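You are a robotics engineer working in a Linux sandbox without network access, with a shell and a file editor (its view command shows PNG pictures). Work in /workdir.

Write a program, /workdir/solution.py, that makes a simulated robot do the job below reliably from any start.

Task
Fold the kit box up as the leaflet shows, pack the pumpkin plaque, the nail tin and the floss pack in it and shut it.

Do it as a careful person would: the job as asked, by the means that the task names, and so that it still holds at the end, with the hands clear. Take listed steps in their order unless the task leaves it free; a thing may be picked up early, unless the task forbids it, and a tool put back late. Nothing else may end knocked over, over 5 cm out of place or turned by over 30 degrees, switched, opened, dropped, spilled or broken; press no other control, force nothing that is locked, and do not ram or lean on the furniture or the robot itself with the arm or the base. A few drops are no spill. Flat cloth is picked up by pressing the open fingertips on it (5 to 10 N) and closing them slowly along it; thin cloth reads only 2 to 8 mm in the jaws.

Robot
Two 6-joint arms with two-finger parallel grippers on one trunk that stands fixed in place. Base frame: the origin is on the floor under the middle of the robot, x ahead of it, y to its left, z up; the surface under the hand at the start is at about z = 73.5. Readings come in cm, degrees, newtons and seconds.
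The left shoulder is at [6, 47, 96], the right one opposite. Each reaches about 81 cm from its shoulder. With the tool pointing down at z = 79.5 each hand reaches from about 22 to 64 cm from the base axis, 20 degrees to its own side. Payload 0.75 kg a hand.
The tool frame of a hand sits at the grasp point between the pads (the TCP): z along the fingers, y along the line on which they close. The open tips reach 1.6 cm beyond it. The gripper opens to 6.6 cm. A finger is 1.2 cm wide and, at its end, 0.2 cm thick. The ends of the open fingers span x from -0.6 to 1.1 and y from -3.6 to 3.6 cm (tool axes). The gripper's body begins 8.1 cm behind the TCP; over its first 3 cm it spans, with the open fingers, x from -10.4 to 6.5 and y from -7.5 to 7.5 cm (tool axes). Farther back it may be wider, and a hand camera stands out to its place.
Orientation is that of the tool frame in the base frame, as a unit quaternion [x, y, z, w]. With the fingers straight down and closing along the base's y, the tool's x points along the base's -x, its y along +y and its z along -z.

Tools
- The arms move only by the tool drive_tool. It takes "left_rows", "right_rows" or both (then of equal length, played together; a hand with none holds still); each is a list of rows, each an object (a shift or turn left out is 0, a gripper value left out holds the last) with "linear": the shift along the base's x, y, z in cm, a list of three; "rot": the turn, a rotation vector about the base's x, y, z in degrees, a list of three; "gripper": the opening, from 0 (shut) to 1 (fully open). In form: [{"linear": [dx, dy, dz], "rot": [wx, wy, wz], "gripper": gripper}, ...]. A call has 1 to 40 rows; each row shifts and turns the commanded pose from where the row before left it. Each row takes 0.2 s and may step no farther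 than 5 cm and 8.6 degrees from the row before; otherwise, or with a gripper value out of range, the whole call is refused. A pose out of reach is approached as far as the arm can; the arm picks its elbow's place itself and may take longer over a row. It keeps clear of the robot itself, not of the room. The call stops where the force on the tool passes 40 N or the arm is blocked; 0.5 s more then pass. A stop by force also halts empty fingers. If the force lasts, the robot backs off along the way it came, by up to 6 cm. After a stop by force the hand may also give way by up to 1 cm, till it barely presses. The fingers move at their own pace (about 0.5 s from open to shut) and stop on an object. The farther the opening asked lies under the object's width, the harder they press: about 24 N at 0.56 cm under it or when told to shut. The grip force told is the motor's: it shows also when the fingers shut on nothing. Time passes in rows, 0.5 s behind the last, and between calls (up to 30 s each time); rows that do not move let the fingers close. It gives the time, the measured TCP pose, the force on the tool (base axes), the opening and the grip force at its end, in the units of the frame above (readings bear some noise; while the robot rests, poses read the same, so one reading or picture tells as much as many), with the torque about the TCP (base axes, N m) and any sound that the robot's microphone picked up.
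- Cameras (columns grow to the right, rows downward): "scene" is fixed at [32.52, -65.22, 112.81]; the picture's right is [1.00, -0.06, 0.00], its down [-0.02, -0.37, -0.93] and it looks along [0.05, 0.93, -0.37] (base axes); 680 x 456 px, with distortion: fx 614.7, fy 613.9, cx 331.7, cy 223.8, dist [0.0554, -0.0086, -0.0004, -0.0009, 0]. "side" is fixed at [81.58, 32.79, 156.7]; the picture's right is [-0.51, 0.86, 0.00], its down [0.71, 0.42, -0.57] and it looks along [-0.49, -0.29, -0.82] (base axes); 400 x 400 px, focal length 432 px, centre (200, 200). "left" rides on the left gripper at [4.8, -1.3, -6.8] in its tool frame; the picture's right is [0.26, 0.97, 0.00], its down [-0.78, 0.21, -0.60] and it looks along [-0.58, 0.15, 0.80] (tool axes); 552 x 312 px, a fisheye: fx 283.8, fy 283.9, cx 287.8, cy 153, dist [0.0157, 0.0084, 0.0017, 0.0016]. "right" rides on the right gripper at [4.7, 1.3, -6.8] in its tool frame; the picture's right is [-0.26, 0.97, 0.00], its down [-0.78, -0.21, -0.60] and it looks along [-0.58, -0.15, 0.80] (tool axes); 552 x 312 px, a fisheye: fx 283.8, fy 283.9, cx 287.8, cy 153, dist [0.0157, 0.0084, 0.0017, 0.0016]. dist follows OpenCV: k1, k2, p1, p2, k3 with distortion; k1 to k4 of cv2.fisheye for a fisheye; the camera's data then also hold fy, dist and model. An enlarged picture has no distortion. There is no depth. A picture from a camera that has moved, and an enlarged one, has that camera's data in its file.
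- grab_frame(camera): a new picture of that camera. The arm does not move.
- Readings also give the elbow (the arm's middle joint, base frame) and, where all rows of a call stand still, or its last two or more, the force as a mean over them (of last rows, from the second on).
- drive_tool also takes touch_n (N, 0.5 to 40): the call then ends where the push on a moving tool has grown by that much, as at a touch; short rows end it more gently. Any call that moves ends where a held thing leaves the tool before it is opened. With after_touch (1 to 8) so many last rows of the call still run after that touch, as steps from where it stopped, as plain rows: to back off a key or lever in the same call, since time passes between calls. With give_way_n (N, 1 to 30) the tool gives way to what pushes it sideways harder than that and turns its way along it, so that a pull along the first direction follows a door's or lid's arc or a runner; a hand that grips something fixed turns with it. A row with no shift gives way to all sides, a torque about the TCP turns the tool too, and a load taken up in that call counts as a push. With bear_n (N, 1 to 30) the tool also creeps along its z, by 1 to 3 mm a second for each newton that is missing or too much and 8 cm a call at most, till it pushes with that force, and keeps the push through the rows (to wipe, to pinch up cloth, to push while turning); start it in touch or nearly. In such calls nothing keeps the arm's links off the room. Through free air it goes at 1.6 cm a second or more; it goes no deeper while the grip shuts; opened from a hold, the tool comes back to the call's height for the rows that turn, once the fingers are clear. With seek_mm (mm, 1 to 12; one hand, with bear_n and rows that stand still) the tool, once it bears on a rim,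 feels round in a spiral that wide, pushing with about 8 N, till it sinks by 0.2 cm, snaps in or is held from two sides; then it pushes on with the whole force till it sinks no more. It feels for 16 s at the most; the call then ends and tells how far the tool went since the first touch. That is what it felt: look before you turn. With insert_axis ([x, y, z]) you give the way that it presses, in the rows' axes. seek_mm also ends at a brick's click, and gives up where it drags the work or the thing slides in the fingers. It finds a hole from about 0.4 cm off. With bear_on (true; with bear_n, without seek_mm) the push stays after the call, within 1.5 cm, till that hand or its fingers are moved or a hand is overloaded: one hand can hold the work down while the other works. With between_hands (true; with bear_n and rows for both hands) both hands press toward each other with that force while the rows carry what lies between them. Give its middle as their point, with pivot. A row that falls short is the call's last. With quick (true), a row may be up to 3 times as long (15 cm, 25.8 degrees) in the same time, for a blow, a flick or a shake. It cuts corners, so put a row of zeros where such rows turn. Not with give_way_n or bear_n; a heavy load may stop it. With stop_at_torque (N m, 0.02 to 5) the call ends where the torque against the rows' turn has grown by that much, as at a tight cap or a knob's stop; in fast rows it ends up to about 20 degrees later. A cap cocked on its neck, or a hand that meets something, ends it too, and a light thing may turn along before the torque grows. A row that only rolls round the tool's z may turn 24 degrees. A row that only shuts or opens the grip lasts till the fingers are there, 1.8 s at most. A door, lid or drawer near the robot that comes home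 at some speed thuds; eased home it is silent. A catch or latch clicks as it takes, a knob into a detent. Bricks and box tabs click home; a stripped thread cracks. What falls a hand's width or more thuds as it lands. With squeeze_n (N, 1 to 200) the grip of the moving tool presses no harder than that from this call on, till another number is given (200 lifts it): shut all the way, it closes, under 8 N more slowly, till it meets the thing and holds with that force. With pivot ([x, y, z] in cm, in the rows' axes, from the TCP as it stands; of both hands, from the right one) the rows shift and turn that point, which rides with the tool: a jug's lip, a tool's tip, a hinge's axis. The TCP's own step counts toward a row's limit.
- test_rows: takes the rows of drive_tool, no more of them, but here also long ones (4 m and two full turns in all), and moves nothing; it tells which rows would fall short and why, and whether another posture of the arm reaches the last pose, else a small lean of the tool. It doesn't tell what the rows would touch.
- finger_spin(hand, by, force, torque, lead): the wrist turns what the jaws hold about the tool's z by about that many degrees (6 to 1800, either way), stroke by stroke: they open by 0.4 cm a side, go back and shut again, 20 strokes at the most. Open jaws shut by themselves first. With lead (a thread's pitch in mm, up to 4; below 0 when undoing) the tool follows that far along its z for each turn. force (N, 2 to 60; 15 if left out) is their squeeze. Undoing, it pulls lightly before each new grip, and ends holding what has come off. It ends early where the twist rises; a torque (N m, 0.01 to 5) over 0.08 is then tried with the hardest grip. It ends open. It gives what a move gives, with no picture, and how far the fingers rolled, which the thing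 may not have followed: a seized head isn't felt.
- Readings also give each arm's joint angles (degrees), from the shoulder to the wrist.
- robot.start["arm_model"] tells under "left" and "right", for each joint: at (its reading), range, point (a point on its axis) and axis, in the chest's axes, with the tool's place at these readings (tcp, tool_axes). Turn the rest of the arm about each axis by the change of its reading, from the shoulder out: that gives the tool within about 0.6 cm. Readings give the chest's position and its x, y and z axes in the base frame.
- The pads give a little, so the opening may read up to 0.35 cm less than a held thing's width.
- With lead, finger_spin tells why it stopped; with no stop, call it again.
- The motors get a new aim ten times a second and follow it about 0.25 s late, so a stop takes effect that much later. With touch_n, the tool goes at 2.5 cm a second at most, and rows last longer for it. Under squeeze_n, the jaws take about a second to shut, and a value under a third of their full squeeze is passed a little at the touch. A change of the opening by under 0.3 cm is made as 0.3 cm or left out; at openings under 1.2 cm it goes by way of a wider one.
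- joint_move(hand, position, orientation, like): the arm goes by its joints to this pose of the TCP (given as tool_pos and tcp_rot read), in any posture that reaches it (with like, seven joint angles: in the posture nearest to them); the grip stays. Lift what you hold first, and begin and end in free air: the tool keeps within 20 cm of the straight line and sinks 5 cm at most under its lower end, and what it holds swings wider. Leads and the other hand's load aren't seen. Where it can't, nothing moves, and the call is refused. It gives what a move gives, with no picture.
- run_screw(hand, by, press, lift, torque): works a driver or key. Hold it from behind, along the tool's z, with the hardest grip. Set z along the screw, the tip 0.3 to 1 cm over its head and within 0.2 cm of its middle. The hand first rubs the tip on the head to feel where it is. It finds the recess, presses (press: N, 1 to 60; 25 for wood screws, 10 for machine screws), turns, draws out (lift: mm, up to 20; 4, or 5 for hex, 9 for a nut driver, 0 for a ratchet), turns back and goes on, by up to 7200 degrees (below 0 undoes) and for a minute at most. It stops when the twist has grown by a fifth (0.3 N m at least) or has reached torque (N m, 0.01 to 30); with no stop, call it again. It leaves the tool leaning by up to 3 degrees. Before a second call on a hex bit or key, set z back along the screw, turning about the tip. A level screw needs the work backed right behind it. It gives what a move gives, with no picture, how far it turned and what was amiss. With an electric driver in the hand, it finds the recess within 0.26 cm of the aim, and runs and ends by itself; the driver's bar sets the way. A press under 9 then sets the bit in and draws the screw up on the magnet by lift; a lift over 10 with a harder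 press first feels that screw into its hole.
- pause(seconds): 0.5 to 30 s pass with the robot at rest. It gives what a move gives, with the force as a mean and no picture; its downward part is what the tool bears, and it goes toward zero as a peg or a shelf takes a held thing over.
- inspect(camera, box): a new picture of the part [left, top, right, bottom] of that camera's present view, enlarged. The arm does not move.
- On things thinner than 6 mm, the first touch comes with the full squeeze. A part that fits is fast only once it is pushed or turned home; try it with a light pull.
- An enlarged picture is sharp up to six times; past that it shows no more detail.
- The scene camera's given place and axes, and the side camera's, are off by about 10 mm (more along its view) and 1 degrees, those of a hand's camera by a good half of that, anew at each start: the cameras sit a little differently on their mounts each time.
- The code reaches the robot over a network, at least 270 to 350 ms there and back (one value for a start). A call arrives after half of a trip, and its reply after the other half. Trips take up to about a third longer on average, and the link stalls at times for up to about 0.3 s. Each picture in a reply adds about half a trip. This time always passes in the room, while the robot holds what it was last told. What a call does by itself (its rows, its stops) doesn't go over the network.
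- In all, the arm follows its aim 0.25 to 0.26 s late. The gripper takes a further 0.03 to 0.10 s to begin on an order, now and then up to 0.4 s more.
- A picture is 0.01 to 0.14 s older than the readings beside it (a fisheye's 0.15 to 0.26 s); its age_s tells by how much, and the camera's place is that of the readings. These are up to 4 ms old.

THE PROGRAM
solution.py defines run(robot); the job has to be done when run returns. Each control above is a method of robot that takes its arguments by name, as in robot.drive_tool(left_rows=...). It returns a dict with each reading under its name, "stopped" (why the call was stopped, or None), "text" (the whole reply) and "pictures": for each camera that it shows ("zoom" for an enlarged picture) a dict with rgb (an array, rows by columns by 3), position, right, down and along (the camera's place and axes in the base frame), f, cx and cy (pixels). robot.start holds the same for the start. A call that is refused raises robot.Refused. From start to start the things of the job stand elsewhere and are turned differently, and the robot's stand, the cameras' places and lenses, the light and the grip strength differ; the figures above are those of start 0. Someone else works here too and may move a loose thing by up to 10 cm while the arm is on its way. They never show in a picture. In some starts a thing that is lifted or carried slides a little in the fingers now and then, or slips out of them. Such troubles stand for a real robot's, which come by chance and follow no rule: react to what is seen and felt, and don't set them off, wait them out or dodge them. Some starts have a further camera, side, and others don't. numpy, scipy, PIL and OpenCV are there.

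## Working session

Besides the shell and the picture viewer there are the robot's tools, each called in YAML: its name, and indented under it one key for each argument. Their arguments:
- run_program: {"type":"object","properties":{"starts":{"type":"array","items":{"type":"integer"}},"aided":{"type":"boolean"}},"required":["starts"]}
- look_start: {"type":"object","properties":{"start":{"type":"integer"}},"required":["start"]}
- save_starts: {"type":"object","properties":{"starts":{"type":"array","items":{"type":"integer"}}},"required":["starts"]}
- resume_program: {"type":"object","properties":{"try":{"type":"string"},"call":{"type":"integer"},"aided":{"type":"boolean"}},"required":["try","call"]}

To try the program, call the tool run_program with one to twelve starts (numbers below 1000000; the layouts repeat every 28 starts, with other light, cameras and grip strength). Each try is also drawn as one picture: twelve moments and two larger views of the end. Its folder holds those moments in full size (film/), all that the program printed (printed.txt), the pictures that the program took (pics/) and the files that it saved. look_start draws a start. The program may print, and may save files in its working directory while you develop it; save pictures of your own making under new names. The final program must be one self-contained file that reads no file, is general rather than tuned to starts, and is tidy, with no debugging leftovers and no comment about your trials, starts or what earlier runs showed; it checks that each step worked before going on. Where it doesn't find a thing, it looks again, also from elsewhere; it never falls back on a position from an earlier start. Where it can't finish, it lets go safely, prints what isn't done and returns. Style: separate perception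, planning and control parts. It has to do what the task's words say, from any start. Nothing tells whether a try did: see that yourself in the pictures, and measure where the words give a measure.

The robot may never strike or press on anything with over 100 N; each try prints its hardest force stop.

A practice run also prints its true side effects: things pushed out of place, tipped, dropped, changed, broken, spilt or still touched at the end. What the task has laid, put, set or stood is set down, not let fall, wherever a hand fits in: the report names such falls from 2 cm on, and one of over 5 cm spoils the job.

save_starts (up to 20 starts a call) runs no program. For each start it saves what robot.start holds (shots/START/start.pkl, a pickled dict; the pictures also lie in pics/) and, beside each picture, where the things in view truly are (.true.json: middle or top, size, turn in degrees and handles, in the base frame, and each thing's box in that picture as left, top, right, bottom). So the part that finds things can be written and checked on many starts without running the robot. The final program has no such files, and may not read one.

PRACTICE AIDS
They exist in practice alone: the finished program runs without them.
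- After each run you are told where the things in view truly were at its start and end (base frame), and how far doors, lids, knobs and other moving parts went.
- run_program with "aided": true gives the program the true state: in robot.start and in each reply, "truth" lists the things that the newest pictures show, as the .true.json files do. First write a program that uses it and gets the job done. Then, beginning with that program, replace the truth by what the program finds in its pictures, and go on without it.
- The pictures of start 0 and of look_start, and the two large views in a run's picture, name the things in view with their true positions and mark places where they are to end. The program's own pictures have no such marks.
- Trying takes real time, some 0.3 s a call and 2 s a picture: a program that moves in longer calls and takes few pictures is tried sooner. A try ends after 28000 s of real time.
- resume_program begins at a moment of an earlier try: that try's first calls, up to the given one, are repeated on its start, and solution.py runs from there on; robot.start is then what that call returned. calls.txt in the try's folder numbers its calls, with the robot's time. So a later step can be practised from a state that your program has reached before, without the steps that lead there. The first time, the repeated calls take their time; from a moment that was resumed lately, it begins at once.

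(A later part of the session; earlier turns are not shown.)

View /workdir/pics/m.png

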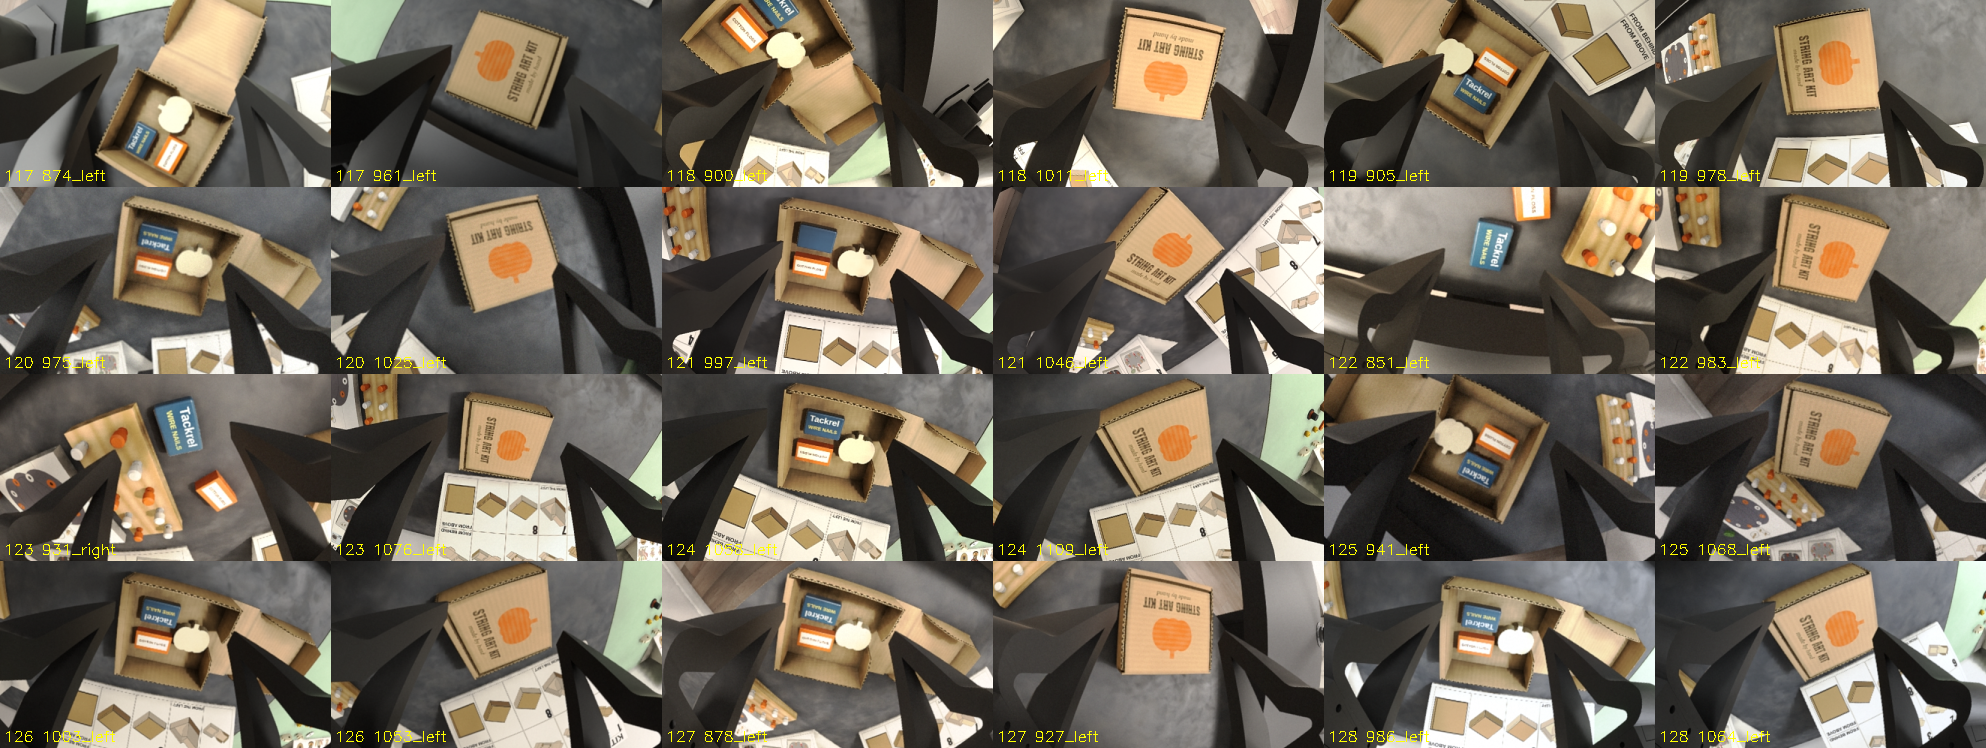

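```bash
cd /workdir && cat tools/ends.py; for s in 121 122 123; do echo == $s; ls runs/102_start$s; ls runs/102_start$s/pics | grep png | sort -n | tail -40 | tr '\n' ' '; echo; done
```

```text
# for each try of a run: a picture shortly before the lid is lifted, and the last picture
import glob,sys,cv2,numpy as np
ims=[]
for run in sorted(glob.glob(f'runs/{sys.argv[1]}_*')):
    ps=sorted([p for p in glob.glob(run+'/pics/*.png') if '/000_' not in p],key=lambda p:int(p.split('/')[-1].split('_')[0]))
    def score(p):
        im=cv2.imread(p).astype(int); b,g,r=np.moveaxis(im,-1,0)
        blue=(b>r+35)&(b>g+5); org=(r>g+70)&(r>b+110)
        if blue.sum()<200 or org.sum()<100: return 0
        k=np.ones((121,121),np.uint8)
        return min((blue&(cv2.dilate(org.astype(np.uint8),k)>0)).sum(),3*(org&(cv2.dilate(blue.astype(np.uint8),k)>0)).sum())
    for p in (max(ps[-38:-8],key=score),ps[-1]):
        im=cv2.resize(cv2.imread(p),None,fx=.6,fy=.6,interpolation=cv2.INTER_AREA); cv2.putText(im,run.split('start')[1]+' '+p.split('/')[-1][:-4],(3,180),0,.5,(0,255,255)); ims.append(im)
while len(ims)%6: ims.append(0*ims[0])
cv2.imwrite('pics/m.png',np.vstack([np.hstack(ims[i:i+6]) for i in range(0,len(ims),6)]))
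== 121
calls.txt
film
film.png
pics
printed.txt
solution.py
860_left.png 867_left.png 869_left.png 871_left.png 882_left.png 885_right.png 898_left.png 900_left.png 902_left.png 911_left.png 913_left.png 916_right.png 928_left.png 930_left.png 932_left.png 944_left.png 946_left.png 948_left.png 959_left.png 961_left.png 963_left.png 973_left.png 975_left.png 977_left.png 979_left.png 981_left.png 983_left.png 991_left.png 994_right.png 997_left.png 1010_left.png 1012_left.png 1015_right.png 1017_right.png 1020_left.png 1022_left.png 1040_left.png 1042_left.png 1044_left.png 1046_left.png 
== 122
calls.txt
film
film.png
pics
printed.txt
solution.py
792_left.png 802_left.png 804_left.png 806_left.png 817_left.png 820_left.png 831_left.png 833_left.png 835_left.png 844_left.png 846_left.png 848_left.png 851_left.png 862_left.png 865_left.png 867_left.png 878_left.png 880_left.png 882_left.png 892_left.png 894_left.png 901_left.png 912_left.png 914_left.png 916_left.png 918_left.png 920_left.png 927_left.png 930_right.png 933_left.png 947_left.png 949_left.png 952_right.png 954_right.png 957_left.png 959_left.png 976_left.png 979_left.png 981_left.png 983_left.png 
== 123
calls.txt
film
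film.png
pics
printed.txt
solution.py
875_left.png 885_left.png 887_left.png 889_left.png 897_left.png 900_right.png 913_left.png 915_left.png 917_left.png 928_left.png 931_right.png 944_left.png 946_left.png 948_left.png 959_left.png 962_right.png 974_left.png 976_left.png 978_left.png 990_left.png 992_left.png 994_left.png 1004_left.png 1006_left.png 1008_left.png 1010_left.png 1012_left.png 1015_right.png 1018_left.png 1032_left.png 1034_left.png 1042_left.png 1045_right.png 1047_right.png 1050_left.png 1052_left.png 1070_left.png 1072_left.png 1074_left.png 1076_left.png 
```

```bash
cd /workdir && cat > /tmp/mm.py <<'E'
import cv2,numpy as np
L=[(122,'933_left'),(122,'930_right'),(123,'1018_left'),(123,'1015_right')]+[(121,n) for n in '882_left 885_right 898_left 900_left 902_left 911_left 913_left 916_right 928_left 930_left 932_left 944_left 946_left 948_left 959_left 997_left'.split()]
ims=[]
for s,n in L:
    im=cv2.imread(f'runs/102_start{s}/pics/{n}.png'); im=cv2.resize(im,None,fx=.85,fy=.85,interpolation=cv2.INTER_AREA)
    cv2.putText(im,f'{s} {n}',(3,255),0,.6,(0,255,255),2); ims.append(im)
cv2.imwrite('pics/m2.png',np.vstack([np.hstack(ims[i:i+4]) for i in range(0,len(ims),4)]))
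E
python3 /tmp/mm.py; sed -n '880,960p' runs/102_start121/calls.txt | cut -c1-170
```

```text
880 2468.7 s grab_frame
881 2472.3 s drive_tool
882 2472.6 s grab_frame
883 2476.4 s drive_tool
884 2478.8 s drive_tool
885 2480.8 s drive_tool
886 2483.8 s drive_tool
887 2487.7 s drive_tool
888 2489.3 s drive_tool
889 2491.3 s drive_tool
890 2493.2 s drive_tool
891 2495.0 s drive_tool
892 2498.2 s drive_tool
893 2498.5 s grab_frame
894 2502.3 s drive_tool
895 2502.7 s grab_frame
896 2506.6 s drive_tool
897 2506.9 s grab_frame
898 2513.0 s drive_tool
899 2515.2 s drive_tool
900 2517.1 s drive_tool
901 2518.1 s drive_tool
902 2521.0 s drive_tool
903 2523.5 s drive_tool
904 2525.7 s drive_tool
905 2531.0 s drive_tool
906 2534.6 s drive_tool
907 2535.0 s grab_frame
908 2538.9 s drive_tool
909 2539.2 s grab_frame
910 2543.2 s drive_tool
911 2543.5 s grab_frame
912 2549.5 s drive_tool
913 2549.8 s grab_frame
914 2554.1 s drive_tool
915 2554.4 s grab_frame
916 2558.8 s drive_tool
917 2559.2 s grab_frame
918 2574.2 s drive_tool
919 2576.2 s drive_tool
920 2579.2 s drive_tool
921 2582.1 s drive_tool
922 2584.7 s drive_tool
923 2588.9 s drive_tool
924 2589.2 s grab_frame
925 2595.1 s drive_tool
926 2600.3 s drive_tool
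927 2600.6 s grab_frame
928 2606.5 s drive_tool
929 2611.5 s drive_tool
930 2611.8 s grab_frame
931 2617.3 s drive_tool
932 2622.8 s drive_tool
933 2625.4 s drive_tool
934 2630.9 s drive_tool
935 2632.9 s drive_tool
936 2635.5 s drive_tool
937 2644.4 s drive_tool
938 2646.6 s drive_tool
939 2649.3 s drive_tool
940 2651.7 s drive_tool
941 2658.4 s drive_tool
942 2662.2 s drive_tool
943 2662.5 s grab_frame
944 2667.2 s drive_tool
945 2667.5 s grab_frame
946 2672.8 s drive_tool
947 2678.2 s drive_tool
948 2678.6 s grab_frame
949 2686.6 s drive_tool
950 2686.9 s grab_frame
951 2694.8 s drive_tool
952 2699.9 s drive_tool
953 2700.2 s grab_frame
954 2705.0 s drive_tool
955 2705.3 s grab_frame
956 2711.2 s drive_tool
957 2717.2 s drive_tool
958 2720.0 s drive_tool
959 2724.6 s drive_tool
960 2727.1 s drive_tool
```

View /workdir/pics/m2.png

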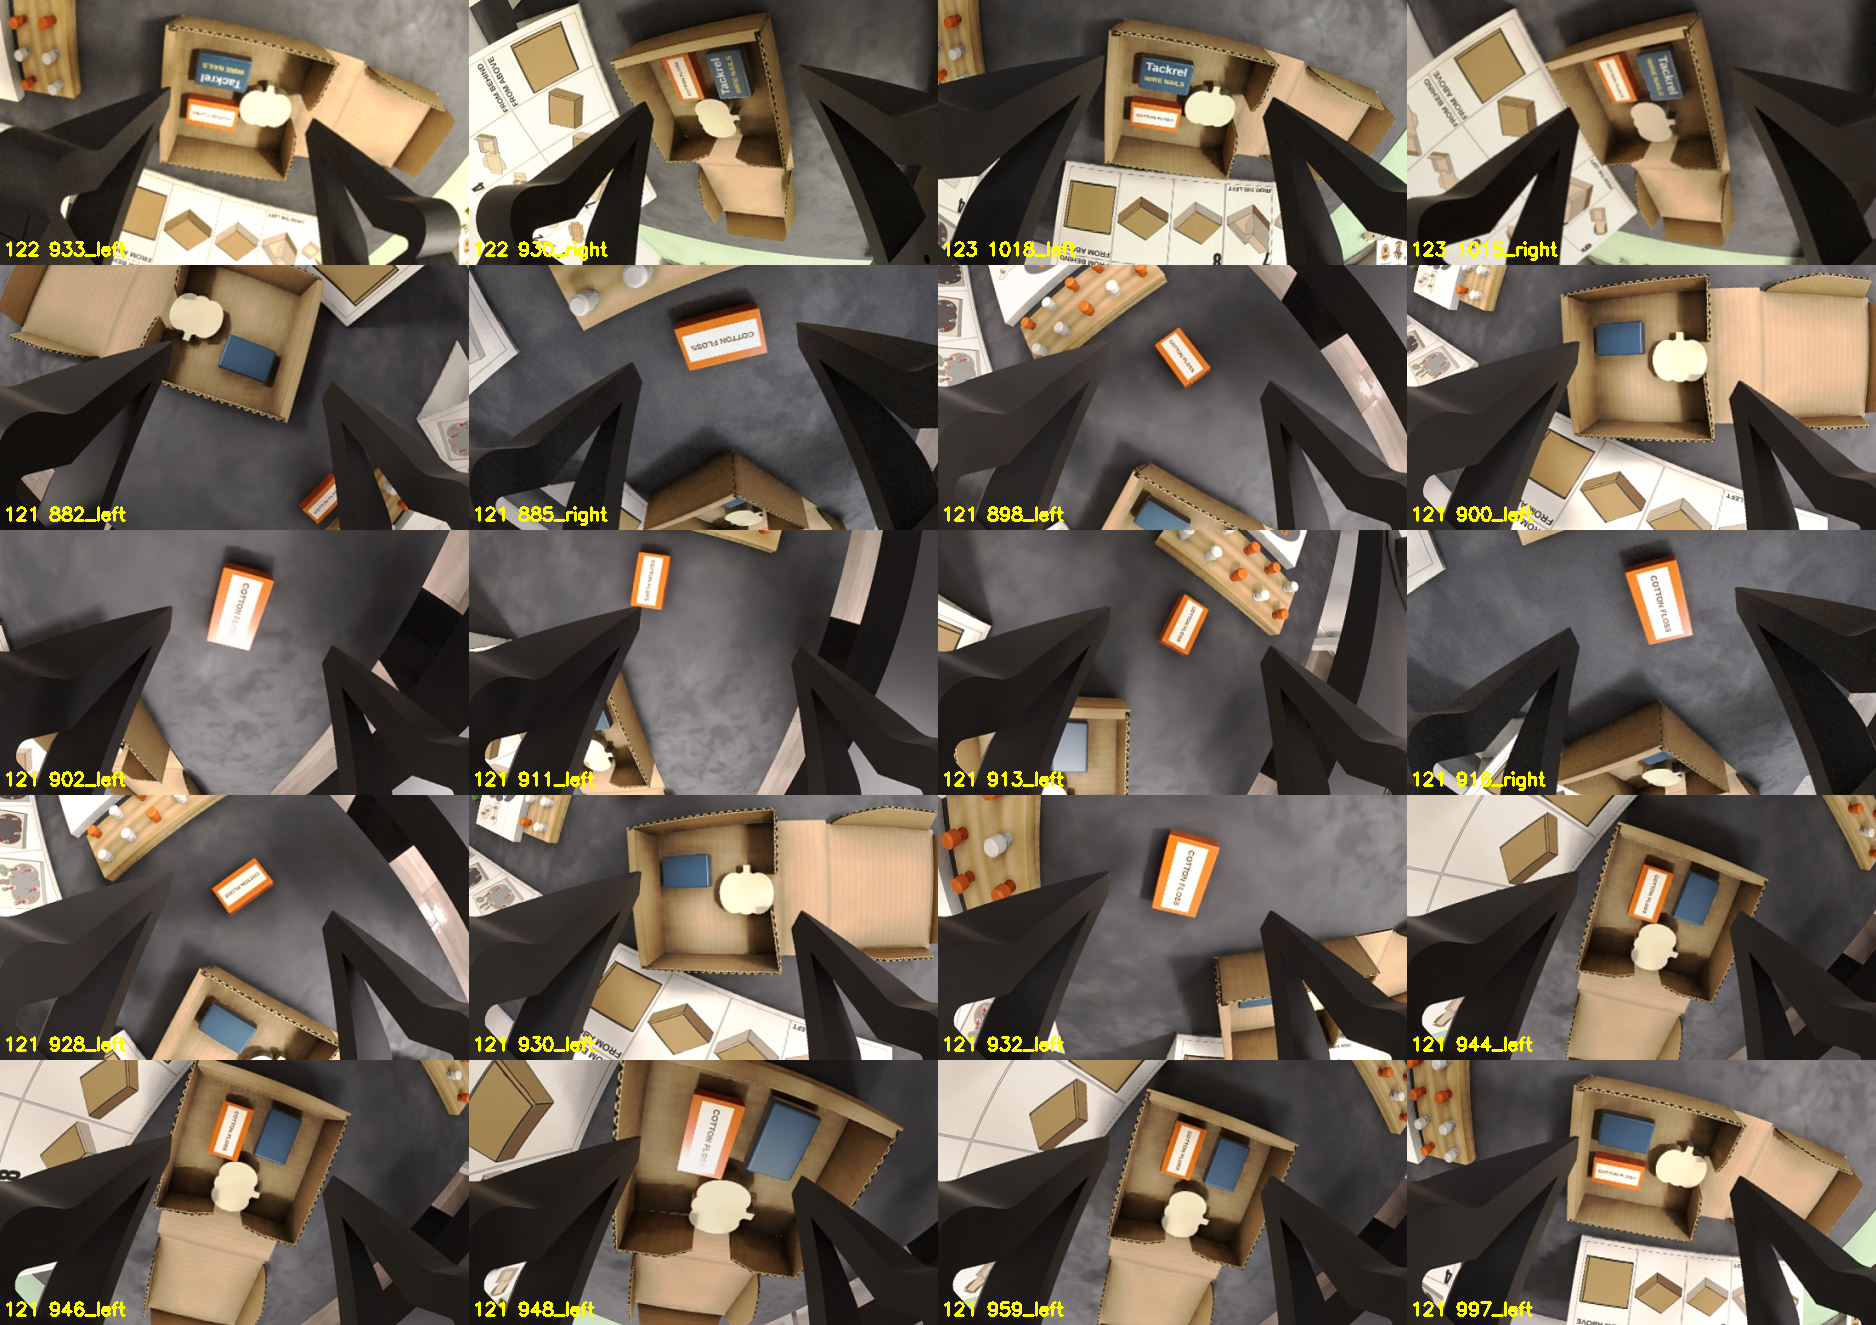

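```bash
cd /workdir && cat > /tmp/mm.py <<'E'
import cv2,numpy as np,glob
ps=sorted([p for p in glob.glob('runs/102_start121/pics/*.png') if '/000_' not in p],key=lambda p:int(p.split('/')[-1].split('_')[0]))
ps=[p for p in ps if int(p.split('/')[-1].split('_')[0])<=882 and ('left' in p or 'right' in p)][-24:]
ims=[]
for p in ps:
    im=cv2.imread(p); im=cv2.resize(im,None,fx=.75,fy=.75,interpolation=cv2.INTER_AREA)
    cv2.putText(im,p.split('/')[-1],(3,225),0,.6,(0,255,255),2); ims.append(im)
cv2.imwrite('pics/m2.png',np.vstack([np.hstack(ims[i:i+4]) for i in range(0,len(ims),4)]))
E
python3 /tmp/mm.py; head -5 runs/102_start121/calls.txt; wc -l runs/102_start121/calls.txt; grep -n "^class \|^def " solution.py | sed -n '1,200p'
```

```text
1 2.1 s joint_move
2 3.2 s joint_move
3 8.2 s drive_tool
4 12.3 s drive_tool
5 12.6 s grab_frame
979 runs/102_start121/calls.txt
24:def cos(degrees):
28:def sin(degrees):
32:def heading(y, x):
36:def unit(vectors):
40:def turn(axis, degrees):
45:def rotvec(matrix):
49:def frame(rotation=np.eye(3), origin=(0, 0, 0)):
55:def apply(pose, points):
59:def twist(six):
64:def untwist(pose):
68:def about(point, axis, degrees):
73:def shifted(pose, shift):
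77:def lying(place, height=TABLE):
83:def place_of(pose):
87:def grid(*ranges):
91:def block_distance(pose, half, points):
103:class Panel:
123:def mirrored(half):
127:def make_panels():
161:def panel_frames(angles):
171:def panel_outlines(angles):
175:def moved_by(*hinges):
184:def make_borders(spacing=0.4):
201:def border_frames(frames):
205:def border_points(angles):
218:def shoulder(side):
222:def links(side, q):
235:def joint_angles(side, hand):
248:def within_ranges(side, q):
260:def sag(q, shoulder_give, elbow_give):
267:def downward(yaw=0.0, lean=0.0, toward=0.0):
272:def both_sides(balls):
276:def hand_balls(opening):
289:def leeway(side, q, least_bend):
299:def finger_hull(sign, opening):
306:def finger_outline():
319:class View:
387:class Chart:
413:def best_match(views, pose, polygons, votes_for, half, cell, reach, yaws, pull=0.0, ring=0.0):
433:def warmth(rgb):
438:def is_card(rgb):
442:def card_votes(rgb):
447:def first_hits(eye, points, frames):
461:class Rims:
527:def fit_rims(views, box, angles, box_slack, slack, reach, only=range(len(PANELS))):
552:class Likeness:
572:def find_blank(views):
578:def locate_box(views, guess, angles, reach, sweep):
587:def fit_blank(view, guess, reach):
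593:def track_box(views, guess, angles, ranges, reach=4, sweep=15):
613:def doubt_left(views, box, angles, hinges):
629:def is_mat(rgb, brightest=1.35):
635:def is_pale(rgb):
640:def large_parts(mask, least):
646:def sheets_in(view):
654:def with_leaning_leaflet(heights):
672:class Room:
714:def paleness(rgb):
718:def blueness(rgb):
722:def orangeness(rgb):
726:def slopes(picture):
730:def prism(top, height):
735:class Item:
796:class Calibration:
885:class Stroke:
923:def springs_back_to(angle):
927:def ray(degrees):
932:class Crease:
995:class Corner:
1059:def has_folded_ear(side, angles):
1063:def folding_stroke(hinge, angles, flip, filling=0):
1078:def fingertip(flip, lean, y, z, ahead=0, down=0):
1083:def fork(lean, y, z, ahead=0, down=0):
1088:def pinning():
1094:def creasing_front(angles, flip):
1103:def on_front(front, top, inner, along):
1109:def on_ridge(flip, z, down, ahead=4):
1114:def raising_front(angles, flip):
1132:def pushing_inner_wall():
1147:def face_grasp(name, angles, flip, tilt):
1153:def leading(poses):
1160:def hauling(poses):
1165:def sliding(poses):
1173:def gap_between(pose, other):
1183:def lifting_lid(wing, angles, flip, tilt):
1196:def lid_finger(flip, lean, place, push):
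1204:def behind_lid(flip, back, lid, radius, lean, force=0):
1211:def upon_lid(flip, lid, force):
1215:def upon_flap(flip, lid, flap, force=0, radius=2.8):
1225:def lowering_lid(back, lid, flip):
1247:def guiding_flap(flap, flip):
1269:def grasps(item, yaws, leans):
1280:def setting_down(item):
1286:def toppling(pose, way):
1296:def room_inside(item, pose):
1310:def lowest_point(poses):
1315:def bulk_of(boxes):
1320:def cheapest_ways(start, toll):
1339:class Planner:
1519:class Trouble(Exception):
1523:class Link:
1552:class Arm:
1678:def land(arm, stroke):
1685:def catch_edge(arm, crease, lean, press):
1702:def roll_up(arm, stroke):
1714:def press_through(arm, stroke):
1722:def lead(arm, stroke):
1732:class Crew:
1894:class Lookout:
2021:class Job:
2299:def run(robot):
```

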